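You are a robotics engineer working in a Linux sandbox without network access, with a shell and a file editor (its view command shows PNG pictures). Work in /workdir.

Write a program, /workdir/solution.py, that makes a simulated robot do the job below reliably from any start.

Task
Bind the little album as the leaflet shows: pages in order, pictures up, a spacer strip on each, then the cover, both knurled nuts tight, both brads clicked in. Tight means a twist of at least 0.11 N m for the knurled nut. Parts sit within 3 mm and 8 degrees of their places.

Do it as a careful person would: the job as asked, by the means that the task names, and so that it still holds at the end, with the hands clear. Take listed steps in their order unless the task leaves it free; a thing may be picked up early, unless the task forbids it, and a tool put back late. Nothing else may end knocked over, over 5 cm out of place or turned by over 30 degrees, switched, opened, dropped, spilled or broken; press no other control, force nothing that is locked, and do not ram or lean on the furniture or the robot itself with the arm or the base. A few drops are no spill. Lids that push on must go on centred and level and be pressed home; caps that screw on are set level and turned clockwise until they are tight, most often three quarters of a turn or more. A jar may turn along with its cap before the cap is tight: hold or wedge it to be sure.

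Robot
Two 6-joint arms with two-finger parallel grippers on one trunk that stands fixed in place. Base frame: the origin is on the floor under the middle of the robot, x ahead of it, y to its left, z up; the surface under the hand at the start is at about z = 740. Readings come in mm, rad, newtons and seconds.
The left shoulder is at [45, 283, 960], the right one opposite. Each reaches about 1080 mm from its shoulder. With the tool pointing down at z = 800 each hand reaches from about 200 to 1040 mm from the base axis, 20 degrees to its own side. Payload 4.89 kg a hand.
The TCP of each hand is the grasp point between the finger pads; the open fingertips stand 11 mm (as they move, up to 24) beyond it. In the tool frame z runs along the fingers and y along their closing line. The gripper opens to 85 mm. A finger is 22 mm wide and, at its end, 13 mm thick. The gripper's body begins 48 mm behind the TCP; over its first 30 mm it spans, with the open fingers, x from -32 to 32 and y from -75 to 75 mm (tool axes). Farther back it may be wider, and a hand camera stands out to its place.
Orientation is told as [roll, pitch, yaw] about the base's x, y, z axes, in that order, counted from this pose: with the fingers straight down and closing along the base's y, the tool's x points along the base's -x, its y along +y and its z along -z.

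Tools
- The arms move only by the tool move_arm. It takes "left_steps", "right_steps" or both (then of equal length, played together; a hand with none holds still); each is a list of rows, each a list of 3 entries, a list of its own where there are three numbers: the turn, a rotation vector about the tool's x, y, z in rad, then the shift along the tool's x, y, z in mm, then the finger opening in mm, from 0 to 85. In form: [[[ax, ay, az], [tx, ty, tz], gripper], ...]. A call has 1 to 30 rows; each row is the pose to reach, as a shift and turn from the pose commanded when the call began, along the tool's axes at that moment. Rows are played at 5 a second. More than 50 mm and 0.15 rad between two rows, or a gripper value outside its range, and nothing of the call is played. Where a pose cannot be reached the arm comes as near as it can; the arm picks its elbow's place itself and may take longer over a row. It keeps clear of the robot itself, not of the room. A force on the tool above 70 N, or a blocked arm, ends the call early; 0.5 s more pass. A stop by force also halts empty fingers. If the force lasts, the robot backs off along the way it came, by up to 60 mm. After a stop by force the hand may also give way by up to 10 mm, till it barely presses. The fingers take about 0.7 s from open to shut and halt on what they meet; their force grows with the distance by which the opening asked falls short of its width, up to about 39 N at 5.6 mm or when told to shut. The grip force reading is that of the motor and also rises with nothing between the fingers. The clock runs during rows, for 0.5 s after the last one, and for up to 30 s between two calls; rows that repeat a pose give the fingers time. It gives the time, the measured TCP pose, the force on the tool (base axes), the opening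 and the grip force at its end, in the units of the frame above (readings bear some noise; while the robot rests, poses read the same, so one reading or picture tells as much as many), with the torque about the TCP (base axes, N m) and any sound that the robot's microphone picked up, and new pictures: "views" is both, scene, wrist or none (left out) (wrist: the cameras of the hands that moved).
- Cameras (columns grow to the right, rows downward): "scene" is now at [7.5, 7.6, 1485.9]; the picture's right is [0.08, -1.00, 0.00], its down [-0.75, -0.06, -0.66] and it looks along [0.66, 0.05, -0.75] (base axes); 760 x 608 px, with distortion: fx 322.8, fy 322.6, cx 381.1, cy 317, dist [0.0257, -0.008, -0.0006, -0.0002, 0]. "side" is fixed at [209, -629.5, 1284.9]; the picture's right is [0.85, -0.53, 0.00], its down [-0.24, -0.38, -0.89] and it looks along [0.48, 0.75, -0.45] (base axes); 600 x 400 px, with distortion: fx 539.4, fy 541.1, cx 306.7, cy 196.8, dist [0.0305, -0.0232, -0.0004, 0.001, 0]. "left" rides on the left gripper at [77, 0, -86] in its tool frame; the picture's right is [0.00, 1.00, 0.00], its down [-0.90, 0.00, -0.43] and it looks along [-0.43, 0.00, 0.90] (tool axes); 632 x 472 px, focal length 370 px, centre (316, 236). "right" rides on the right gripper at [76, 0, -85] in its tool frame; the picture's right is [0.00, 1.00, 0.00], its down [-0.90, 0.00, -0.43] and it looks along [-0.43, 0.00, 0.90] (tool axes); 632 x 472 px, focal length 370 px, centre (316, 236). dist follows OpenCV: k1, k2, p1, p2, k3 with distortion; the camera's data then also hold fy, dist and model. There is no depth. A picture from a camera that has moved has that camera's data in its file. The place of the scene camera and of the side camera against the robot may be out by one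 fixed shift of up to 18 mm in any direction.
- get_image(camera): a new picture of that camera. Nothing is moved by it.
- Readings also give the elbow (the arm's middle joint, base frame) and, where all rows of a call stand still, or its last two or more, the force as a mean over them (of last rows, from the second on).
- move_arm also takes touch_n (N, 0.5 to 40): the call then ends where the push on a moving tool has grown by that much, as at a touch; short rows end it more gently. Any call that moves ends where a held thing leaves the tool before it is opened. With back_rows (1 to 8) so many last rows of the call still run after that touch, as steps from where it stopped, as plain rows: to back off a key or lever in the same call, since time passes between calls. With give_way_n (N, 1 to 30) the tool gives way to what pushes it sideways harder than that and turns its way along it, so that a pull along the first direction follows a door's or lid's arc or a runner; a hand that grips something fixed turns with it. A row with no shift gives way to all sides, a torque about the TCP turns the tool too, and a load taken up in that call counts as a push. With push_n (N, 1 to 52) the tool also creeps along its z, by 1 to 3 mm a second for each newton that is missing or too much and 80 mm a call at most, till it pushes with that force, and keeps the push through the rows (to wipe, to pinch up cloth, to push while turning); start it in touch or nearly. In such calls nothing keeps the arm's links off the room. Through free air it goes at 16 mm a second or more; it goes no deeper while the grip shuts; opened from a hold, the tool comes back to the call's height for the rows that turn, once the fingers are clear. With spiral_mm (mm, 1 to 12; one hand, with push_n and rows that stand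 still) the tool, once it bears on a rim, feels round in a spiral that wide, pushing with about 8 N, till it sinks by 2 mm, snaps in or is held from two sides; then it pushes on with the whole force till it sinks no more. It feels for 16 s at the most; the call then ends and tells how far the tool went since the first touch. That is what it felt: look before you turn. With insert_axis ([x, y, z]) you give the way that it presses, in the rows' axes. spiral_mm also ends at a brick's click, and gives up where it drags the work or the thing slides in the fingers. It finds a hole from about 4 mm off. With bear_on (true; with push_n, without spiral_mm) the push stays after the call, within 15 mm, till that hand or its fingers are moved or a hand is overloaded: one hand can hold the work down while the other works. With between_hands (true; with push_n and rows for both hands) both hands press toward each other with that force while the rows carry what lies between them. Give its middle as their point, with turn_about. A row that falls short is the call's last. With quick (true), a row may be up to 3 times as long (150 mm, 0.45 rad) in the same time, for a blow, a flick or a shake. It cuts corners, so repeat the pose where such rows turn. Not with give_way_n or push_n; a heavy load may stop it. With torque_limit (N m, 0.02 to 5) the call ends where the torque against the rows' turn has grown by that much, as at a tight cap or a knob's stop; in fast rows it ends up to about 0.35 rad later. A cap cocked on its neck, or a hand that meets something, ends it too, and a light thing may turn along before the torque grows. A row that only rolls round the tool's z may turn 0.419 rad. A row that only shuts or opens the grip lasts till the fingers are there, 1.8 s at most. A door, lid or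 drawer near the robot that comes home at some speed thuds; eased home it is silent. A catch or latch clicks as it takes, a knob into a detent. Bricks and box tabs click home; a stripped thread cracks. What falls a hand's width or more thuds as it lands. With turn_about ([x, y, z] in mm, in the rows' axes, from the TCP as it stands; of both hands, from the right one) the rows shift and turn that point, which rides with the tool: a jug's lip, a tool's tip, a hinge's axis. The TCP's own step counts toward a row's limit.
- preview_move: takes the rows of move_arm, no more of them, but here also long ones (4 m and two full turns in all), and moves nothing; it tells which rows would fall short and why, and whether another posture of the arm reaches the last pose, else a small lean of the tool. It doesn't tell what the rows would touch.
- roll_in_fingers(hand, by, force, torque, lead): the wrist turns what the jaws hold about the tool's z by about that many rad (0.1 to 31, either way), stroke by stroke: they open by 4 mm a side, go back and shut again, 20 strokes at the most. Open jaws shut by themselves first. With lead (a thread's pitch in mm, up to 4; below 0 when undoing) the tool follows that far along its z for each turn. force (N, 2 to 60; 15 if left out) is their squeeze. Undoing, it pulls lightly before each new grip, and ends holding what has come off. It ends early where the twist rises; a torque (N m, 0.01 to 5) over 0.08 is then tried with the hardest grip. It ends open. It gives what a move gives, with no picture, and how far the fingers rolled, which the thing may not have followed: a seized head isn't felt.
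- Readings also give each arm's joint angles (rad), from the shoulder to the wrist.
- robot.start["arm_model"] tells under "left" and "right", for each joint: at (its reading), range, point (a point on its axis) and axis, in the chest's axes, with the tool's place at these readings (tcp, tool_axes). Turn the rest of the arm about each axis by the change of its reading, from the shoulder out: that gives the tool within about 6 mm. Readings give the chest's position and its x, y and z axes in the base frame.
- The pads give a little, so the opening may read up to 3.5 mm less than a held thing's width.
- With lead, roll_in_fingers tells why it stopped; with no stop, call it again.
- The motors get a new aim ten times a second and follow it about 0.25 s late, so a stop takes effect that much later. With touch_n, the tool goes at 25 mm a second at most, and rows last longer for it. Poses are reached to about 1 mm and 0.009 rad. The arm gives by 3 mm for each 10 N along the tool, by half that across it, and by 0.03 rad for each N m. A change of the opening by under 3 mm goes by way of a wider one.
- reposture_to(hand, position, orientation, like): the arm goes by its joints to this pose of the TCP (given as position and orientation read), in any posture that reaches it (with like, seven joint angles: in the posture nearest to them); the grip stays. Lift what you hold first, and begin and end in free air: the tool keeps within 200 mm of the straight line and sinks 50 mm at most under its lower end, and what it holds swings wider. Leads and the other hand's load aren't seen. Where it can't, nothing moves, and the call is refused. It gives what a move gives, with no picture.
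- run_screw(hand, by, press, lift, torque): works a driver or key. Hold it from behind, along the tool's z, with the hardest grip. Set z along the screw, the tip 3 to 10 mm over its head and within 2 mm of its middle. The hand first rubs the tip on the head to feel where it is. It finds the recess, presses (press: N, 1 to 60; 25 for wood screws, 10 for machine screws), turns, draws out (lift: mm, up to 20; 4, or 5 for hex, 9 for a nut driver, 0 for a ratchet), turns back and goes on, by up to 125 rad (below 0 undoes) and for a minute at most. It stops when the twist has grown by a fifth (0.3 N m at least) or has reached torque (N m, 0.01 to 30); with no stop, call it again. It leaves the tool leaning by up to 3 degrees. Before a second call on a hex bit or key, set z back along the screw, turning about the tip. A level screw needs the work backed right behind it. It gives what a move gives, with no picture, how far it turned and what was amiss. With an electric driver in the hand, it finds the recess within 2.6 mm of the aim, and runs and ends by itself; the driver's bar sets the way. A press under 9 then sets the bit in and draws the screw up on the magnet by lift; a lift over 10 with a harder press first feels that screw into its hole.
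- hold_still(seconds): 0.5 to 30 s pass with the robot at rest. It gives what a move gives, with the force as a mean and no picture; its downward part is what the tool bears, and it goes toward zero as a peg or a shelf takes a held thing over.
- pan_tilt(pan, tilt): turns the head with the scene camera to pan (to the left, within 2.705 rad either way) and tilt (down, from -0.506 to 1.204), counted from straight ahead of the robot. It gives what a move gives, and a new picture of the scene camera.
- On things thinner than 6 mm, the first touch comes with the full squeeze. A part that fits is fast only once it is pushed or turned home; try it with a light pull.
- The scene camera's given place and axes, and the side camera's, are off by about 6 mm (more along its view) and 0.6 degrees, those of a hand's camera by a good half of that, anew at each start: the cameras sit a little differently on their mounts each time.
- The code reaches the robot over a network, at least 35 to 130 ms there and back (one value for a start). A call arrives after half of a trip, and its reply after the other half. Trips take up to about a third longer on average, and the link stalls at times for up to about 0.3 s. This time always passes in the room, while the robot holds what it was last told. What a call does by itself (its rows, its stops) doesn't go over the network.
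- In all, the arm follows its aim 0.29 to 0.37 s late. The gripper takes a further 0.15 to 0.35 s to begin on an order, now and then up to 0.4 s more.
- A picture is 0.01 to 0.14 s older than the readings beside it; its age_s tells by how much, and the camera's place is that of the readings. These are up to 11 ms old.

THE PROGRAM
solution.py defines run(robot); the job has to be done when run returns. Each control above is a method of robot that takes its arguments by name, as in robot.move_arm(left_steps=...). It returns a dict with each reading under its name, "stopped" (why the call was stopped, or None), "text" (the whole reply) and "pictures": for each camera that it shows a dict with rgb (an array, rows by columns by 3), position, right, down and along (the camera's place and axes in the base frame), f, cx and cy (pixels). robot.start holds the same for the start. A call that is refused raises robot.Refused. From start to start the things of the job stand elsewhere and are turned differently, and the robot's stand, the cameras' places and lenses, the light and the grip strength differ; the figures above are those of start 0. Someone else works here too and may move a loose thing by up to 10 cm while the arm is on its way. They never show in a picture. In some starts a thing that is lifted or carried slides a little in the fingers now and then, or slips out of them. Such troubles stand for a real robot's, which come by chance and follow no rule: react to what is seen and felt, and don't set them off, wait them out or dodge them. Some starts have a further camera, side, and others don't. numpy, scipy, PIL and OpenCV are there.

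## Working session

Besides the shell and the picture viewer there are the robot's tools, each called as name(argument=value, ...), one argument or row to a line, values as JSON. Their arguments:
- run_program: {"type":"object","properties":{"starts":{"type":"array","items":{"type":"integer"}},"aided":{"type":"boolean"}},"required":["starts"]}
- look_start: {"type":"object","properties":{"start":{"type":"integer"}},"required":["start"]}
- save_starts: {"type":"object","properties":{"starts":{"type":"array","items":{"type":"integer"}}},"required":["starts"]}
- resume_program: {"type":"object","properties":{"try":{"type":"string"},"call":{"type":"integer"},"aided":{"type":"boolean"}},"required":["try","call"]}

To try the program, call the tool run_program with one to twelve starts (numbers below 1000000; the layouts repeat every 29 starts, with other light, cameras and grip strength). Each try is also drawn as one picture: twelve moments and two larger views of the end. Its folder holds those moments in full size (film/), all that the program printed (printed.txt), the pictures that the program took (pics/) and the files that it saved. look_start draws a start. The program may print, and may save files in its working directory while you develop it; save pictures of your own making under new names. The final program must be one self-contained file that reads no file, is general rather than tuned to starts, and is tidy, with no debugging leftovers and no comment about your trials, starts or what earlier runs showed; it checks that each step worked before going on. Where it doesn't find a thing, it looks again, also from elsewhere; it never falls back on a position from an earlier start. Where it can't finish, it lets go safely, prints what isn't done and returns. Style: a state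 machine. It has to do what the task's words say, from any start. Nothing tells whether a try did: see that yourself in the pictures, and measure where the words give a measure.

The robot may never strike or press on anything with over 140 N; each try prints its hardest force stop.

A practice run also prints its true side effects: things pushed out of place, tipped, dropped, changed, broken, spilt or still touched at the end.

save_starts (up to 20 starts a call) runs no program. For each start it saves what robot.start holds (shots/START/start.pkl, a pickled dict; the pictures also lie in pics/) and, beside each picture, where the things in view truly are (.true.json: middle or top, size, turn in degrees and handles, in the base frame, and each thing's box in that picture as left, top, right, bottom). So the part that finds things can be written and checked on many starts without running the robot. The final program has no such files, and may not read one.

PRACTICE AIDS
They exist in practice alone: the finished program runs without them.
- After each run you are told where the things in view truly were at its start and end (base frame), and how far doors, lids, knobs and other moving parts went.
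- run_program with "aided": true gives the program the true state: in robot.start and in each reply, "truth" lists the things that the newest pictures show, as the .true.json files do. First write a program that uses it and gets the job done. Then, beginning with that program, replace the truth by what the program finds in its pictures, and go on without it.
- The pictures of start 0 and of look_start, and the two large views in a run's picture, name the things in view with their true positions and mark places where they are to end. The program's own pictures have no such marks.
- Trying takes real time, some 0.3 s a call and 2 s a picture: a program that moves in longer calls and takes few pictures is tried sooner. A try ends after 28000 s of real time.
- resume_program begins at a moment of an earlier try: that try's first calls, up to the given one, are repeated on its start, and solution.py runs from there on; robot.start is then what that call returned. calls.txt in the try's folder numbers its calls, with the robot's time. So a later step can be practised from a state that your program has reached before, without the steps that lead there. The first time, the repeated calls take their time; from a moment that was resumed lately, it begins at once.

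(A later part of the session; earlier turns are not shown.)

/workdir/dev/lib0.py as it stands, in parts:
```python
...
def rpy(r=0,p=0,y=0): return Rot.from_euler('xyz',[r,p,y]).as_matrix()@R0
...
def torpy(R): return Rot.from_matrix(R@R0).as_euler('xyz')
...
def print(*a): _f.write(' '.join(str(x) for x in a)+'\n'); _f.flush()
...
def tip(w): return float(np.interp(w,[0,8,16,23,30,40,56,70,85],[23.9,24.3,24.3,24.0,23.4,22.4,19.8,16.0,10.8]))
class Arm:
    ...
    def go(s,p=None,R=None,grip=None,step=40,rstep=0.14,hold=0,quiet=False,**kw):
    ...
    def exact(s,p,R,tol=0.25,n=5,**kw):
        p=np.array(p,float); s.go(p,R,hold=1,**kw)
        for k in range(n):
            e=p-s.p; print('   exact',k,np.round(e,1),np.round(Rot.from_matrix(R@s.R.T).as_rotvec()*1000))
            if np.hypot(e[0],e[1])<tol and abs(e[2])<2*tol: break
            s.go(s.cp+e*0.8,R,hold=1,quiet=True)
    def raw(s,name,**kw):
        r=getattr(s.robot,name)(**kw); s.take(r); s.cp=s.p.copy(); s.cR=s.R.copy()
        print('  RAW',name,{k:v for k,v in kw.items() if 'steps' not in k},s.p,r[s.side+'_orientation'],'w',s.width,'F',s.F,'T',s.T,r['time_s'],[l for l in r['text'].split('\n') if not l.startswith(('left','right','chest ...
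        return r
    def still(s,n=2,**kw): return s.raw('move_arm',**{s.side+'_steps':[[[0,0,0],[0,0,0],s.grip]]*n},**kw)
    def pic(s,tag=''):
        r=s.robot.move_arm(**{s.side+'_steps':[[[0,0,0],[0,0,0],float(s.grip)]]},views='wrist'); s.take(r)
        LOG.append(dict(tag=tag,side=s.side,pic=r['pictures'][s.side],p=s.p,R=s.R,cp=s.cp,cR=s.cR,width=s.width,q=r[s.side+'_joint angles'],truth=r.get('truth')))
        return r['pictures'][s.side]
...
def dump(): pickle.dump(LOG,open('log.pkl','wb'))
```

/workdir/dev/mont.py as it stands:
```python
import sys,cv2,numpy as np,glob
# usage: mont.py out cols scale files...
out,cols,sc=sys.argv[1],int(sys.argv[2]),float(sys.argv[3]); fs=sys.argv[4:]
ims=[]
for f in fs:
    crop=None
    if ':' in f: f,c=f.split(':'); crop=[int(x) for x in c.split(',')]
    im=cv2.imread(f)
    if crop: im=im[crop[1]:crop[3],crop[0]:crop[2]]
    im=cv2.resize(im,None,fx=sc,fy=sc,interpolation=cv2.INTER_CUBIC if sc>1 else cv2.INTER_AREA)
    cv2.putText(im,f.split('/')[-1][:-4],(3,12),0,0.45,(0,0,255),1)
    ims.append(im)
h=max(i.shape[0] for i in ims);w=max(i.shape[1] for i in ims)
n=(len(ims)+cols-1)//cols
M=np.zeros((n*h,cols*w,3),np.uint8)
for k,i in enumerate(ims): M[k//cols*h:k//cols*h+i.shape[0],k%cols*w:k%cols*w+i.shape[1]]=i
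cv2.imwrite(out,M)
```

View /workdir/tmp/m.png

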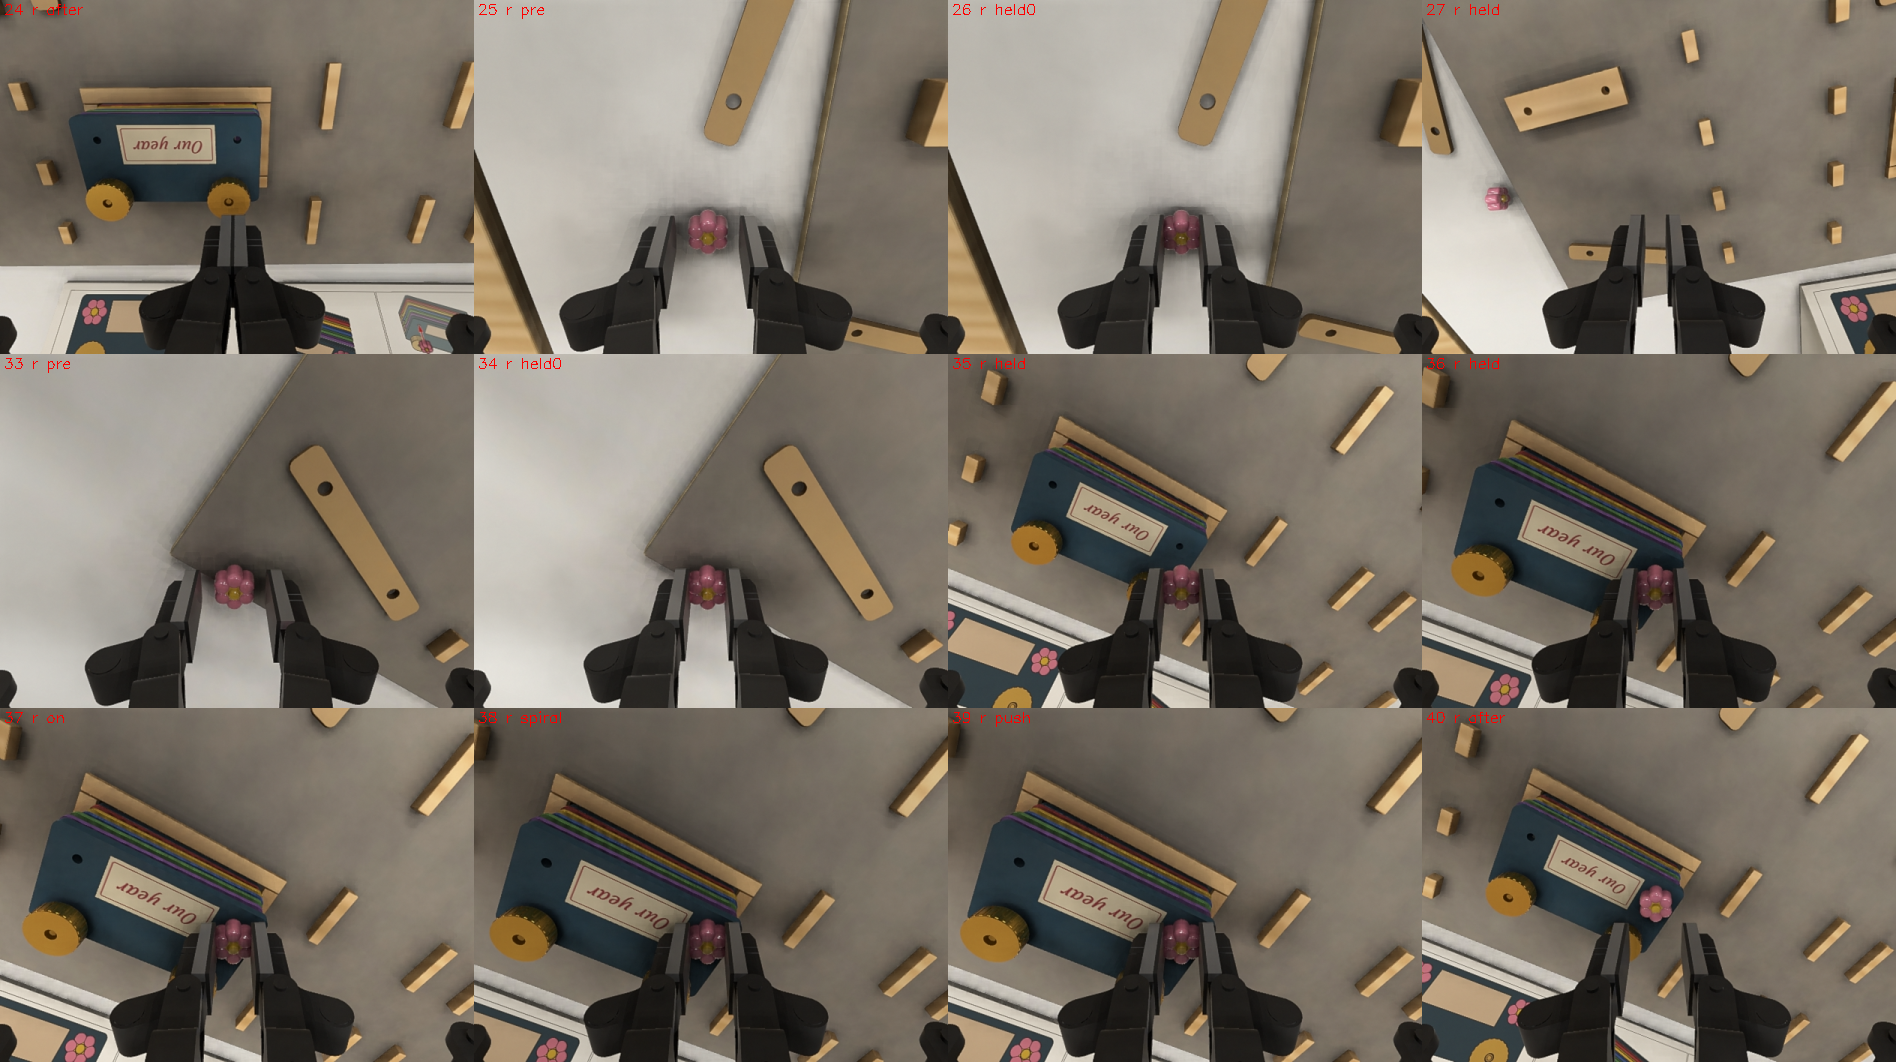

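```bash
cd /workdir; python -c "
import pickle
s=pickle.load(open('shots/23/start.pkl','rb'))
import numpy as np
np.set_printoptions(suppress=True,precision=3,linewidth=200)
print(s.keys())
print(s['arm_model'])
print(s['text'][:1500])
"
cat > dev/e8.py <<'EOF'
def stroke(A,ang,step,grip,lim,**kw):
    n=int(round(ang/step))
    return A.raw('move_arm',right_steps=[[[0,0,step*i],[0,0,0.8*step*i/6.283],grip] for i in range(1,n+1)],torque_limit=lim,**kw)
def spin(A,ang):
    n=int(math.ceil(abs(ang)/0.418))
    return A.raw('move_arm',right_steps=[[[0,0,ang*i/n],[0,0,0],A.grip] for i in range(1,n+1)])
def run(robot):
    A=Arm(robot,'right')
    B=np.array([683.,5,749])
    try:
        for N,sy in ((np.array([792.,-125,749]),-36),(np.array([652.,-261,749]),36)):
            Y=rpy(); print('NUT')
            A.go(N+[0,0,110],Y,grip=36)
            A.exact(N+[0,0,tip(23)+3],Y,tol=0.6,n=2)
            A.go(grip=14); d=A.p-N; low=d[2]
            A.go([*A.cp[:2],860])
            P=B+[20,sy,58+3+low]+[d[0],0,0]
            A.go([*P[:2],860]); spin(A,-3.0); Y=rpy(0,0,3.0)
            A.exact(P,Y,tol=0.6,n=2)
            A.go(P+[0,0,-16],step=1.5,touch_n=3); print('bottom',A.p[2]-low); z=A.p[2]; z0=z
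            total=0; done=False
            for k in range(10):
                q0=A.r['right_joint angles'][-1]
                if sy<0:
                    r=stroke(A,6.0,0.4,14,0.06) if k<5 else None
                    if r is None:
                        for j in range(6):
                            r=stroke(A,1.0,0.1,14,0.05)
                            if r['stopped']: break
                else:
                    r=stroke(A,6.0,0.4,A.grip,0.06)
                print('q',q0,A.r['right_joint angles'][-1]); ang=abs(A.r['right_joint angles'][-1]-q0); total+=ang
                print('total turns',total/6.283,[ (t['name'],t['centre']) for t in r.get('truth',[]) if 'nut' in t['name']])
                if r['stopped']:
                    A.still(4); A.pic('stop')
                    if sy<0:
                        for j in range(12):
                            stroke(A,0.03,0.01,14,1.0); A.still(4)
                            if abs(A.T[2])>0.3: break
                    A.go(grip=31); break
                A.go(grip=31); A.pic('open'); spin(A,-ang+0.3); z=z0-total/6.283*0.8
                A.exact([*P[:2],z],Y,tol=0.6,n=1)
                A.go(grip=14 if sy<0 else 19)
            A.go([*A.cp[:2],860]); spin(A,-A.r['right_joint angles'][-1]*0); A.pic('after')
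            print(A.r['right_joint angles'])
            A.go(R=rpy(0,0,torpy(A.R)[2]/2)); A.go(R=rpy())
    finally: dump()
EOF
cat dev/lib0.py dev/e8.py > solution.py
```

```text
dict_keys(['stopped', 'text', 'time_s', 'left_position', 'left_orientation', 'left_wrist_force', 'left_wrist_torque', 'left_grip_width', 'left_grip_force', 'left_joint angles', 'left_elbow', 'right_position', 'right_orientation', 'right_wrist_force', 'right_wrist_torque', 'right_grip_width', 'right_grip_force', 'right_joint angles', 'right_elbow', 'chest position', 'chest axes', 'head pan, tilt', 'pictures', 'arm_model'])
{'left': {'at': [0.19042, 0.23161, 0.0, 1.67377, 1.90555, 1.5708, 0.19042], 'range': [[-2.96706, 2.96706], [-1.65806, 1.95477], [0.0, 0.0], [0.03491, 2.86234], [-1.15192, 4.76475], [-2.96706, 2.96706], [-3.05433, 3.05433]], 'point': [[60.0, 420.0, 0.0], [33.9, 284.5, 0.0], [33.9, 284.5, 0.0], [154.5, 394.7, 413.7], [518.0, 324.6, 284.9], [494.0, 199.9, 284.9], [592.2, 181.0, 184.9]], 'axis': [[0.0, 0.0, -1.0], [0.1892, 0.9819, 0.0], [0.0, 0.0, 0.0], [0.1892, 0.9819, 0.0], [-0.1892, -0.9819, 0.0], [0.9819, -0.1892, 0.0001], [-0.0001, 0.0001, 1.0]], 'slides': [False, False, False, False, False, False, False], 'tcp': [592.2, 181.0, 42.9], 'tool_axes': [[-1.0, 0.0, -0.0001], [0.0, 1.0, -0.0001], [0.0001, -0.0001, -1.0]]}, 'right': {'at': [0.15882, 0.00541, 0.0, 1.76191, 1.76732, 1.5708, 0.15882], 'range': [[-2.96706, 2.96706], [-1.65806, 1.95477], [0.0, 0.0], [0.03491, 2.86234], [-1.15192, 4.76475], [-2.96706, 2.96706], [-3.05433, 3.05433]], 'point': [[60.0, -420.0, 0.0], [38.2, -283.7, 0.0], [38.2, -283.7, 0.0], [61.2, -412.7, 425.0], [440.8, -351.9, 348.4], [420.7, -226.5, 348.4], [519.4, -210.7, 248.4]], 'axis': [[0.0, 0.0, 1.0], [-0.1582, 0.9874, 0.0], [0.0, 0.0, 0.0], [-0.1582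, 0.9874, 0.0], [0.1582, -0.9874, 0.0], [-0.9874, -0.1582, 0.0], [0.0, 0.0001, -1.0]], 'slides': [False, False, False, False, False, False, False], 'tcp': [519.4, -210.7, 106.4], 'tool_axes': [[-1.0, 0.0, 0.0], [0.0, 1.0, 0.0001], [0.0, 0.0001, -1.0]]}}
time_s: 0.0
left_position: [591.9, 181.0, 1002.8]
left_orientation: [0.0, 0.0, 0.0]
left_wrist_force: [-0.9, 0.0, -0.1]
left_wrist_torque: [-0.02, -0.01, 0.03]
left_grip_width: 85.0
left_grip_force: 0.1
left_joint angles: [0.19, 0.232, 0.0, 1.674, 1.906, 1.571, 0.19]
left_elbow: [156.7, 393.0, 1376.3]
right_position: [519.4, -210.7, 1066.5]
right_orientation: [0.0, 0.0, 0.0]
right_wrist_force: [-0.5, -0.2, 0.6]
right_wrist_torque: [0.02, -0.01, 0.0]
right_grip_width: 85.0
right_grip_force: 0.1
right_joint angles: [0.159, 0.005, 0.0, 1.763, 1.768, 1.571, 0.159]
right_elbow: [59.6, -411.9, 1384.5]
chest position: [-0.1, 0.1, 960.1]
chest axes: [[1.0, 0.0, 0.0], [0.0, 1.0, 0.0], [0.0, 0.0, 1.0]]
head pan, tilt: [-0.04, 0.878]
```

resume_program(
  try="011_start23",
  call=77,
  aided=true,
)

```text
start 23: the program crashed; ended at 368 s after 110 calls; force stops 0; side effects: none; picture: runs/012_start23/film.png
truly, at the start (base frame, mm): red page middle [651.0, 300.0, 761.0], turned -90.0 degrees; spacer strip middle [507.0, 43.0, 751.0], turned -9.0 degrees; yellow page middle [548.0, 157.0, 761.0], turned -90.0 degrees; spacer strip middle [567.0, -383.0, 742.0], turned -19.0 degrees; blue page middle [754.0, 157.0, 761.0], turned -90.0 degrees; spacer strip middle [543.0, -70.0, 751.0], turned 1.0 degrees; green page middle [548.0, 300.0, 761.0], turned -90.0 degrees; spacer strip middle [507.0, -237.0, 751.0], turned -67.0 degrees; purple page middle [651.0, 157.0, 761.0], turned -90.0 degrees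; spacer strip middle [747.0, -281.0, 751.0], turned 72.0 degrees; front cover middle [754.0, 300.0, 761.0], turned -90.0 degrees; knurled nut middle [792.0, -125.0, 755.0], turned 156.0 degrees; knurled nut middle [652.0, -261.0, 755.0], turned -24.0 degrees; daisy brad middle [664.0, -405.0, 748.0], turned 0.0 degrees; daisy brad middle [799.0, -320.0, 757.0], turned -85.0 degrees; album project board middle [643.0, 5.0, 750.0], turned -90.0 degrees
truly, at the end (base frame, mm): red page middle [682.0, 5.0, 758.0], turned -90.0 degrees; spacer strip middle [506.0, 43.0, 751.0], turned -9.0 degrees; yellow page middle [671.0, 4.0, 765.0], turned -90.0 degrees; spacer strip middle [567.0, -383.0, 742.0], turned -19.0 degrees; blue page middle [753.0, 157.0, 761.0], turned -90.0 degrees; spacer strip middle [541.0, -70.0, 751.0], turned 1.0 degrees; green page middle [671.0, 2.0, 772.0], turned -90.0 degrees; spacer strip middle [505.0, -237.0, 751.0], turned -67.0 degrees; purple page middle [650.0, 157.0, 761.0], turned -90.0 degrees; spacer strip middle [745.0, -281.0, 751.0], turned 72.0 degrees; front cover middle [753.0, 300.0, 761.0], turned -90.0 degrees; knurled nut middle [702.0, -30.0, 802.0], turned 2.0 degrees; knurled nut middle [650.0, -261.0, 755.0], turned -24.0 degrees; daisy brad middle [664.0, -405.0, 748.0], turned 0.0 degrees; daisy brad middle [797.0, -320.0, 757.0], turned -85.0 degrees; back cover middle [682.0, 6.0, 778.0], turned -90.0 degrees
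Traceback (most recent call last):
  File "solution.py", line 105, in run
    A.go([*A.cp[:2],860]); spin(A,-A.r['right_joint angles'][-1]*0); A.pic('after')
                           ~~~~^^^^^^^^^^^^^^^^^^^^^^^^^^^^^^^^^^^^
  File "solution.py", line 67, in spin
    return A.raw('move_arm',right_steps=[[[0,0,ang*i/n],[0,0,0],A.grip] for i in range(1,n+1)])
           ~~~~~^^^^^^^^^^^^^^^^^^^^^^^^^^^^^^^^^^^^^^^^^^^^^^^^^^^^^^^^^^^^^^^^^^^^^^^^^^^^^^^
  File "solution.py", line 46, in raw
    r=getattr(s.robot,name)(**kw); s.take(r); s.cp=s.p.copy(); s.cR=s.R.copy()
Refused: the rows must be a list of 1 to 30 entries
```

```bash
cd /workdir; cut -c1-300 runs/012_start23/log.txt | sed 's/RAW move_arm//'
```

```text
NUT
r [ 792. -125.  859.] [0. 0. 0.] 36  err [ 0.7 -0.5  0.7] [-3 -2  0] z 860.4 w 35.7 gf 0.0 F [-1.   1.  -0.9] T [0.06 0.   0.01] t 162.2  
r [ 792. -125.  776.] [0. 0. 0.] 36  err [ 0.3 -0.7 -0.7] [-2 -2  0] z 774.1 w 35.7 gf 0.0 F [-0.2  0.3 -0.1] T [ 0.   -0.01  0.02] t 163.8  
   exact 0 [-0.3  1.5  1.9] [2. 2. 0.]
   exact 1 [-0.4 -0.5 -0.1] [2. 3. 0.]
r [ 791.4 -125.   776.2] [ 0.  0. -0.] 14  err [-0.   0.5  0.2] [-2 -3  0] z 776.4 w 21.2 gf 26.7 F [-0.5 -0.3  0.5] T [ 0.    0.   -0.01] t 167.4  
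r [ 791.4 -125.   860. ] [ 0.  0. -0.] 14  err [0.5 0.5 0.1] [-2 -2  0] z 860.1 w 21.2 gf 27.2 F [-0.4  0.2 -0.9] T [ 0.   -0.02 -0.02] t 168.7  
r [702.4 -31.  860. ] [ 0.  0. -0.] 14  err [ 0.7  0.6 -0.7] [-2 -3  0] z 859.0 w 21.2 gf 26.7 F [-0.5  1.5 -1.1] T [-0.01 -0.01  0.02] t 170.2  
   {} [703.2 -30.5 859.5] [-0.001, 0.0, 2.995] w 21.2 F [-0.1 -0.4  0.4] T [ 0.   -0.02 -0.01] 172.6 []
r [702.4 -31.  837.4] [0. 0. 3.] 14  err [ 0.7  0.7 -0.2] [0 0 4] z 837.2 w 21.2 gf 27.0 F [0.2 0.6 0.2] T [-0.03  0.02  0.04] t 173.7  
   exact 0 [-1.  -0.7  0.2] [ 0.  0. -5.]
   exact 1 [ 0.2 -0.3 -0.4] [ 0.  0. -5.]
r [702.4 -31.  821.4] [0.    0.    3.001] 14 {'touch_n': 3} err [0.1 0.  0. ] [0 0 4] z 834.7 w 21.2 gf 27.1 F [-0.4  0.1  0.3] T [0.03 0.01 0.01] t 176.4 stopped in row 5 (right hand): the force on the tool changed by as muc 
bottom 807.3000000000001
   {'torque_limit': 0.06} [701.4 -31.8 834.5] [-0.002, 0.0, -2.695] w 21.2 F [ 0.   0.1 -0.4] T [ 0.    0.01 -0.01] 180.2 []
q -2.641 3.06
total turns 0.9073690911984721 [('knurled nut', [703.0, -31.0, 813.0]), ('knurled nut', [650.0, -261.0, 755.0])]
r [701.4 -31.8 834.5] [-0.002  0.    -2.695] 31  err [ 0.  -0.1  0.5] [ 0  0 -2] z 835.0 w 31.0 gf 0.1 F [-0.2  0.1  0.3] T [-0.01  0.03 -0.03] t 181.5  
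   {} [701.7 -31.9 834.2] [0.003, -0.004, 2.704] w 31.0 F [0.6 0.4 0.2] T [ 0.   -0.03  0.01] 186.0 []
r [702.4 -31.  834. ] [0. 0. 3.] 31  err [-0.6 -0.7  0.1] [-1 -4 -1] z 834.1 w 31.0 gf 0.1 F [-1.4 -0.4 -0.2] T [ 0.03 -0.01 -0.05] t 187.5  
   exact 0 [ 0.6  1.1 -0.1] [1. 5. 1.]
r [702.9 -30.5 833.9] [-0.     0.001  3.   ] 14  err [ 0.3 -0.7  2.4] [-1 -4 -1] z 836.3 w 13.7 gf 0.0 F [-0.9 -0.1  5.1] T [-0.06  0.03  0.01] t 190.0  
   {'torque_limit': 0.06} [703.5 -31.9 836. ] [-0.007, 0.003, -2.697] w 13.7 F [-1.9 -1.3  7.1] T [0.   0.12 0.  ] 193.7 []
q -2.634 3.058
total turns 1.8133057456628998 [('knurled nut', [703.0, -31.0, 806.0]), ('knurled nut', [650.0, -261.0, 755.0])]
r [703.5 -31.9 836. ] [-0.007  0.003 -2.697] 31  err [-0.2  0.1 -0.1] [-2 -1  0] z 835.9 w 30.7 gf 0.1 F [ 0.1 -0.6  0.8] T [ 0.02 -0.01  0.01] t 195.5  
   {} [703.6 -31.7 832.8] [-0.006, -0.005, 2.695] w 30.7 F [0.  0.5 0.2] T [ 0.01 -0.01 -0.02] 199.8 []
r [702.4 -31.  833.2] [0. 0. 3.] 31  err [0.  0.1 0.3] [-1 -4 -4] z 833.5 w 30.7 gf 0.0 F [ 0.4 -0.2  0.3] T [ 0.    0.01 -0.05] t 201.4  
   exact 0 [ 0.  -0.1 -0.3] [1. 5. 5.]
r [702.4 -31.  833.2] [-0.     0.001  2.999] 14  err [0.1 0.2 2.3] [-1 -4 -4] z 835.5 w 13.7 gf 0.0 F [ 0.3 -0.8  4.5] T [ 0.03  0.01 -0.01] t 203.1  
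   {'torque_limit': 0.06} [701.6 -31.2 835.2] [0.002, 0.0, -2.693] w 13.9 F [-1.6  0.5  4.4] T [ 0.08  0.05 -0.01] 206.8 []
q -2.628 3.06
total turns 2.718605761578864 [('knurled nut', [702.0, -31.0, 805.0]), ('knurled nut', [650.0, -261.0, 755.0])]
r [701.6 -31.2 835.2] [ 0.002  0.    -2.693] 31  err [-0.2  0.1  0. ] [-2 -1  0] z 835.2 w 30.8 gf 0.1 F [-0.5 -0.4 -0.2] T [0.04 0.02 0.  ] t 208.6  
   {} [702.9 -31.  832.4] [-0.002, -0.002, 2.697] w 30.8 F [ 0.5 -0.8 -0.5] T [0.04 0.01 0.04] 212.9 []
r [702.4 -31.  832.5] [0. 0. 3.] 31  err [-0.4 -0.7  0.1] [-4 -2 -2] z 832.6 w 30.8 gf 0.1 F [ 0.5  0.1 -0.4] T [ 0.01 -0.02  0.01] t 214.5  
   exact 0 [ 0.4  0.7 -0.1] [5. 2. 2.]
r [702.7 -30.4 832.5] [0.002 0.    3.   ] 14  err [-0.4 -0.5  2.6] [-3 -3 -3] z 835.1 w 13.7 gf 0.0 F [-1.8 -1.5  4.5] T [ 0.04  0.03 -0.02] t 217.2  
   {'torque_limit': 0.06} [702.  -31.2 834.4] [-0.003, 0.005, -2.693] w 13.7 F [-0.8 -1.   4.4] T [-0.05  0.06 -0.01] 220.9 []
q -2.63 3.058
total turns 3.6239057774948273 [('knurled nut', [702.0, -31.0, 804.0]), ('knurled nut', [650.0, -261.0, 755.0])]
r [702.  -31.2 834.4] [-0.003  0.005 -2.693] 31  err [0. 0. 0.] [0 0 0] z 834.4 w 30.8 gf 0.1 F [-0.9 -0.3  0.2] T [-0.01 -0.01  0.  ] t 222.9  
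   {} [702.2 -32.  831.6] [-0.002, 0.0, 2.695] w 30.8 F [ 0.8 -0.2 -0.3] T [-0.01  0.    0.01] 227.2 []
r [702.4 -31.  831.8] [0. 0. 3.] 31  err [-0.2 -0.2  0.1] [ 2  0 -2] z 831.9 w 30.8 gf 0.0 F [ 0.1 -0.6 -0.5] T [0.01 0.02 0.02] t 228.7  
   exact 0 [ 0.2  0.2 -0.1] [-2.  0.  2.]
r [702.4 -31.  831.8] [0. 0. 3.] 14  err [ 0.  -0.1  2.6] [ 2  0 -2] z 834.4 w 13.6 gf 0.2 F [-0.8 -0.9  5.6] T [ 0.02  0.04 -0.01] t 230.5  
   {'torque_limit': 0.06} [702.2 -31.4 833.6] [-0.004, 0.002, -2.693] w 13.6 F [0.  1.5 3.3] T [ 0.    0.03 -0.03] 234.2 []
q -2.634 3.056
total turns 4.529524112685023 [('knurled nut', [702.0, -31.0, 804.0]), ('knurled nut', [650.0, -261.0, 755.0])]
r [702.2 -31.4 833.6] [-0.004  0.002 -2.693] 31  err [-0.1  0.   0.1] [-3  1  0] z 833.7 w 30.4 gf 0.1 F [-0.2  0.  -0.8] T [ 0.   -0.01 -0.01] t 236.0  
   {} [702.8 -32.4 831.7] [-0.004, 0.002, 2.697] w 30.4 F [-0.4  0.  -0.6] T [ 0.    0.01 -0.04] 240.2 []
r [702.4 -31.  831.1] [0. 0. 3.] 31  err [ 0.4  0.7 -0.7] [ 4 -3 -4] z 830.0 w 30.4 gf 0.1 F [-0.1 -0.4  0.5] T [0.04 0.   0.01] t 241.8  
   exact 0 [-0.4 -1.1  1.1] [-4.  3.  5.]
r [702.1 -31.5 831.6] [0.    0.    2.999] 14  err [-0.1  0.7  0.7] [-4 -1 -4] z 833.6 w 13.8 gf 0.1 F [-0.6 -0.3  1.4] T [ 0.01  0.03 -0.02] t 244.6 stopped in row 1 (right hand): the held thing left the tool; the comma 
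   {'torque_limit': 0.05} [701.8 -31.  833.7] [0.0, 0.005, 1.993] w 13.8 F [ 0.8 -0.3 -0.2] T [ 0.02 -0.03  0.03] 247.3 []
   {'torque_limit': 0.05} [700.9 -31.  833.6] [-0.005, 0.003, 0.991] w 13.9 F [-1.  -1.7  2.4] T [-0.01  0.05  0.05] 250.1 []
   {'torque_limit': 0.05} [702.  -31.2 833.8] [-0.005, 0.001, -0.007] w 13.7 F [-0.8 -0.8  3.6] T [0.03 0.   0.01] 252.8 []
   {'torque_limit': 0.05} [702.5 -31.  833.7] [-0.004, -0.003, -1.009] w 13.7 F [-0.9  0.1  2.1] T [ 0.01  0.05 -0.01] 255.6 []
   {'torque_limit': 0.05} [701.8 -30.8 833.8] [0.004, -0.005, -2.005] w 13.7 F [-0.1 -0.4  3.1] T [0.03 0.05 0.02] 258.3 []
   {'torque_limit': 0.05} [702.4 -32.3 833.6] [0.005, -0.003, -2.695] w 13.7 F [-0.9  0.3  0.5] T [-0.02  0.02 -0.04] 260.7 []
q -2.627 3.06
total turns 5.434664968963871 [('knurled nut', [702.0, -31.0, 803.0]), ('knurled nut', [650.0, -261.0, 755.0])]
r [702.4 -32.3 833.6] [ 0.005 -0.003 -2.695] 31  err [0. 0. 0.] [0 0 2] z 833.6 w 30.6 gf 0.1 F [-0.3 -0.5  0. ] T [0.01 0.02 0.01] t 262.0  
   {} [702.1 -32.7 833.2] [0.002, 0.002, 2.695] w 30.6 F [-1.3 -0.3  0.5] T [0.01 0.01 0.02] 266.3 []
r [702.4 -31.  830.4] [0. 0. 3.] 31  err [-0.2  0.5 -0.4] [-1 -2 -4] z 830.0 w 30.6 gf 0.0 F [-0.2 -0.1  0.5] T [ 0.   -0.02 -0.02] t 267.9  
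   exact 0 [ 0.2 -0.5  0.4] [1. 2. 5.]
r [702.4 -31.  830.4] [ 0.    -0.     2.999] 14  err [-0.2  0.4 -0.3] [-1 -2 -4] z 830.1 w 21.7 gf 27.1 F [-0.3 -0.3  1. ] T [-0.02 -0.01  0.01] t 269.4  
   {'torque_limit': 0.05} [702.  -30.8 830.1] [0.002, -0.002, 1.995] w 21.7 F [ 0.4 -2.2  0.1] T [-0.08  0.02  0.  ] 272.2 []
   {'torque_limit': 0.05} [702.2 -30.3 830.5] [0.0, 0.003, 0.998] w 21.7 F [-2.1 -4.3  1.8] T [-0.05  0.11  0.03] 274.9 []
   {'torque_limit': 0.05} [703.  -30.3 830.1] [-0.003, 0.004, -0.005] w 21.1 F [-2.4 -3.5  1.3] T [-0.09  0.14  0.05] 277.6 []
   {'torque_limit': 0.05} [702.5 -30.1 829.9] [-0.003, 0.001, -1.0] w 21.1 F [ 0.4 -1.6  0.3] T [-0.12  0.02  0.01] 280.4 []
   {'torque_limit': 0.05} [702.6 -30.  829.7] [0.0, -0.002, -2.002] w 21.1 F [-0.8  0.1 -0.4] T [-0.03 -0.03  0.06] 283.1 []
   {'torque_limit': 0.05} [702.8 -30.8 829.7] [-0.003, 0.002, -2.694] w 21.1 F [-1.  -0.7  0.1] T [-0.03  0.06  0.01] 285.5 []
q -2.628 3.058
total turns 6.339646665605602 [('knurled nut', [702.0, -31.0, 803.0]), ('knurled nut', [650.0, -261.0, 755.0])]
r [702.8 -30.8 829.7] [-0.003  0.002 -2.694] 31  err [-0.1  0.   0.1] [0 0 0] z 829.8 w 30.8 gf 0.0 F [0.2 0.8 0. ] T [ 0.   -0.01  0.03] t 287.0  
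   {} [702.7 -30.8 830.6] [0.002, -0.002, 2.695] w 30.8 F [ 0.8  0.2 -0.9] T [0.   0.02 0.  ] 291.3 []
r [702.4 -31.  829.6] [0. 0. 3.] 31  err [ 0.4 -0.1 -0.7] [ 4  1 -4] z 828.5 w 30.8 gf 0.0 F [ 0.7 -0.7  0. ] T [ 0.01 -0.02  0.01] t 292.9  
   exact 0 [-0.4  0.1  1.1] [-5. -1.  7.]
r [702.4 -31.  829.2] [-0.001 -0.     2.997] 14  err [ 0.3  0.  -0.7] [ 4  1 -4] z 828.5 w 22.3 gf 30.1 F [-0.5 -0.1  0.7] T [ 0.   -0.02  0.01] t 294.2  
   {'torque_limit': 0.05} [702.2 -31.6 828.4] [-0.005, -0.002, 1.995] w 22.3 F [-0.7  0.  -1.1] T [-0.02  0.02  0.04] 297.0 []
   {'torque_limit': 0.05} [702.3 -31.2 828.4] [0.004, 0.003, 0.995] w 22.3 F [-1.8  0.7 -0.5] T [0.02 0.16 0.05] 299.7 []
   {'torque_limit': 0.05} [702.6 -30.7 828.4] [0.0, 0.002, -0.005] w 22.3 F [-0.4  0.5 -0.2] T [-0.02 -0.02  0.04] 302.4 []
   {'torque_limit': 0.05} [702.2 -31.  828.5] [0.003, 0.002, -1.005] w 22.3 F [-1.   0.4 -0.1] T [-0.05  0.05  0.06] 305.2 []
   {'torque_limit': 0.05} [702.6 -31.2 828.2] [-0.005, -0.002, -2.005] w 22.3 F [-2.   0.1  0.1] T [-0.01  0.14  0.02] 307.9 []
   {'torque_limit': 0.05} [702.7 -32.6 828. ] [-0.007, 0.005, -2.696] w 22.3 F [-1.4  0.2  0.4] T [ 0.02 -0.01 -0.01] 310.3 []
q -2.63 3.058
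total turns 7.244946681521566 [('knurled nut', [702.0, -32.0, 802.0]), ('knurled nut', [650.0, -261.0, 755.0])]
r [702.7 -32.6 828. ] [-0.007  0.005 -2.696] 31  err [0.  0.  0.1] [ 1 -2 -1] z 828.1 w 31.3 gf 0.1 F [-0.4  0.  -0.6] T [ 0.02  0.   -0.01] t 311.6  
   {} [702.6 -31.3 827.9] [-0.005, -0.002, 2.691] w 31.3 F [0.8 0.5 0.1] T [0.02 0.   0.01] 315.9 []
r [702.4 -31.  828.9] [0. 0. 3.] 31  err [ 0.7 -0.7  0.2] [-3  0 -3] z 829.1 w 31.3 gf 0.1 F [-0.2  0.  -1.2] T [0.04 0.02 0.02] t 317.5  
   exact 0 [-0.9  1.1 -0.2] [ 3. -0.  3.]
r [701.9 -30.5 828.7] [0. 0. 3.] 14  err [ 0.5 -0.7  0.5] [-4  1 -3] z 829.2 w 23.4 gf 34.6 F [-0.8 -0.3  0. ] T [0.01 0.02 0.02] t 320.1  
   {'torque_limit': 0.05} [702.2 -31.  829.1] [0.005, 0.002, 2.002] w 23.4 F [-0.2 -1.  -0.2] T [-0.01  0.01 -0.01] 322.9 []
   {'torque_limit': 0.05} [701.6 -30.8 828.7] [0.003, 0.002, 0.995] w 23.4 F [-2.9  0.5  0. ] T [ 0.08  0.22 -0.01] 325.6 []
   {'torque_limit': 0.05} [701.5 -30.7 828.8] [0.003, 0.002, 0.285] w 23.4 F [-1.  -1.9  0.1] T [ 0.03  0.04 -0.06] 328.0 ['stopped in row 9 (right hand): the torque grew by the amount asked; the commanded pose is now the measured one']
q -2.63 0.08
total turns 7.676269298106001 [('knurled nut', [702.0, -31.0, 802.0]), ('knurled nut', [650.0, -261.0, 755.0])]
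   {} [701.5 -30.6 828.8] [0.003, 0.003, 0.286] w 23.4 F [-0.6 -0.6  0.3] T [ 0.03 -0.01 -0.1 ] 329.6 []
   {'torque_limit': 1.0} [701.3 -30.7 828.7] [0.004, 0.002, 0.262] w 23.4 F [ 0.2 -0.1  0.3] T [0.   0.   0.11] 331.9 []
   {} [701.3 -30.7 828.7] [0.004, 0.003, 0.262] w 23.4 F [-0.3 -0.4  0.3] T [0.01 0.03 0.08] 333.4 []
   {'torque_limit': 1.0} [701.9 -30.8 828.7] [0.005, 0.005, 0.234] w 23.4 F [-1.2 -0.2 -0.4] T [0.01 0.05 0.08] 334.7 []
   {} [702.  -30.8 828.7] [0.005, 0.005, 0.234] w 23.4 F [-1.  -0.1  0.2] T [-0.02  0.1   0.1 ] 336.3 []
   {'torque_limit': 1.0} [701.6 -30.9 828.7] [0.005, 0.005, 0.201] w 23.4 F [-1.   0.8 -0.9] T [-0.02  0.04  0.13] 337.6 []
   {} [701.6 -30.9 828.7] [0.005, 0.005, 0.201] w 23.4 F [-1.   0.3 -0.1] T [0.02 0.   0.08] 339.4 []
   {'torque_limit': 1.0} [701.4 -30.9 828.7] [0.005, 0.005, 0.171] w 23.4 F [-0.2  0.1 -0.3] T [0.02 0.01 0.1 ] 340.7 []
   {} [701.4 -31.  828.7] [0.005, 0.005, 0.169] w 23.4 F [-0.1 -0.5 -0.1] T [-0.01 -0.04  0.13] 342.3 []
   {'torque_limit': 1.0} [701.1 -31.  828.7] [0.005, 0.005, 0.142] w 23.4 F [-0.2 -0.6  1.1] T [0.02 0.01 0.13] 343.6 []
   {} [701.1 -31.  828.7] [0.005, 0.005, 0.14] w 23.4 F [-0.5 -0.8 -0.1] T [0.01 0.03 0.09] 345.2 []
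   {'torque_limit': 1.0} [701.7 -31.1 828.8] [0.005, 0.009, 0.112] w 23.4 F [-1.9  0.8  0.2] T [0.   0.08 0.16] 346.5 []
   {} [701.8 -31.1 828.8] [0.005, 0.007, 0.112] w 23.4 F [-1.2  0.2  0. ] T [0.02 0.06 0.1 ] 348.1 []
   {'torque_limit': 1.0} [701.6 -30.9 828.9] [0.003, 0.002, 0.085] w 23.4 F [-1.1 -0.5  0. ] T [0.03 0.03 0.12] 349.4 []
   {} [701.6 -30.9 828.9] [0.003, 0.002, 0.085] w 23.4 F [ 0.1 -0.6 -0.5] T [-0.01  0.01  0.11] 350.9 []
   {'torque_limit': 1.0} [701.4 -30.8 829.1] [0.002, 0.002, 0.056] w 23.4 F [-0.7 -1.  -1.4] T [0.03 0.   0.14] 352.3 []
   {} [701.4 -30.9 829. ] [0.002, 0.002, 0.056] w 23.4 F [-0.8 -0.7 -0.1] T [ 0.   -0.01  0.13] 353.8 []
   {'torque_limit': 1.0} [701.7 -30.6 829.6] [-0.003, 0.002, 0.024] w 23.4 F [-0.9 -3.2  0.9] T [-0.06 -0.02  0.12] 355.1 []
   {} [701.7 -30.6 829.6] [-0.003, 0.002, 0.024] w 23.4 F [-0.2 -2.5  0.2] T [-0.07  0.    0.13] 356.7 []
   {'torque_limit': 1.0} [701.6 -30.6 829.5] [-0.003, 0.002, -0.007] w 23.4 F [ 0.3 -2.1 -0.2] T [-0.08 -0.02  0.16] 358.0 []
   {} [701.6 -30.6 829.5] [-0.003, 0.002, -0.007] w 23.4 F [ 0.4 -2.6  0.3] T [-0.09 -0.04  0.17] 359.6 []
   {'torque_limit': 1.0} [701.6 -30.5 829.5] [-0.003, 0.002, -0.035] w 23.4 F [-0.5 -3.9  0.2] T [-0.15 -0.02  0.18] 360.9 []
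   {} [701.6 -30.5 829.5] [-0.003, 0.002, -0.035] w 23.4 F [ 0.8 -3.4  0.1] T [-0.14 -0.01  0.14] 362.5 []
   {'torque_limit': 1.0} [701.7 -30.6 829.6] [0.0, 0.002, -0.061] w 22.8 F [ 0.3 -2.  -0.3] T [-0.14 -0.05  0.18] 363.8 []
   {} [701.7 -30.7 829.5] [0.0, 0.0, -0.064] w 22.8 F [ 0.5 -1.  -0.9] T [0.   0.   0.17] 365.3 []
r [701.7 -30.7 829.5] [ 0.     0.    -0.064] 31  err [-0.1  0.7 -0.2] [ 0  0 -4] z 829.3 w 30.8 gf 0.1 F [ 0.4  0.8 -0.9] T [-0.03 -0.01  0.01] t 366.7  
r [701.7 -30.2 860. ] [ 0.     0.    -0.069] 31  err [-0.2 -0.7 -0.2] [ 0  0 -4] z 859.8 w 30.8 gf 0.2 F [-0.4  0.3 -0.8] T [ 0.    0.   -0.02] t 367.6  
```

```bash
cd /workdir; ls -la --time-style=full-iso runs/006_start0 runs/006_start4 | cut -c24-; ls runs/011_start23/pics | head -8; cat runs/011_start23/pics/$(ls runs/011_start23/pics | grep json | tail -1) | head -c 900; df -h . | tail -1; python dev/mont.py tmp/m.png 6 0.8 $(for i in 0 1 2 3 4 5 6 7 8 9 10 11 12 13 14 15 16 17 18 19 20 21 22 23; do echo shots/$i/pics/000_scene.png:180,130,580,400; done)
```

```text
nt     4096 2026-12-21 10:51:48.122514107 +0000 .
nt     4096 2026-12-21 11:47:32.394712900 +0000 ..
nt      668 1970-01-01 00:00:00.000000000 +0000 calls.txt
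nt     4096 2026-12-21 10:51:48.090514105 +0000 film
nt  1365630 1970-01-01 00:00:00.000000000 +0000 film.png
nt 15265920 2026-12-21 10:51:40.914513678 +0000 log.pkl
nt     4096 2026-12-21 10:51:40.782513671 +0000 pics
nt     2902 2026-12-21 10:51:38.926513560 +0000 printed.txt
nt     3471 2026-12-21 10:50:51.199391893 +0000 solution.py



nt     4096 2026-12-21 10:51:53.230514411 +0000 .
nt     4096 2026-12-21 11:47:32.394712900 +0000 ..
nt      668 1970-01-01 00:00:00.000000000 +0000 calls.txt
nt     4096 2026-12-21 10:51:53.202514409 +0000 film
nt  1330469 1970-01-01 00:00:00.000000000 +0000 film.png
nt 15265870 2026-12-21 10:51:45.978513979 +0000 log.pkl
nt     4096 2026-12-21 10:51:45.920497436 +0000 pics
nt     2790 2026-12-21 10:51:44.458513889 +0000 printed.txt
nt     3471 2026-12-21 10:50:52.592603416 +0000 solution.py
000_left.json
000_left.png
000_right.json
000_right.png
000_scene.json
000_scene.png
000_side.json
000_side.png
{"position": [603.5, 9.6, 945.3], "right": [-0.4953, 0.8687, -0.0046], "down": [0.7837, 0.4491, 0.4291], "along": [0.3748, 0.2089, -0.9032], "f": 370.0, "cx": 316.0, "cy": 236.0, "age_s": 0.037}/dev/vda        252G  1.8G   80G   3% /
```

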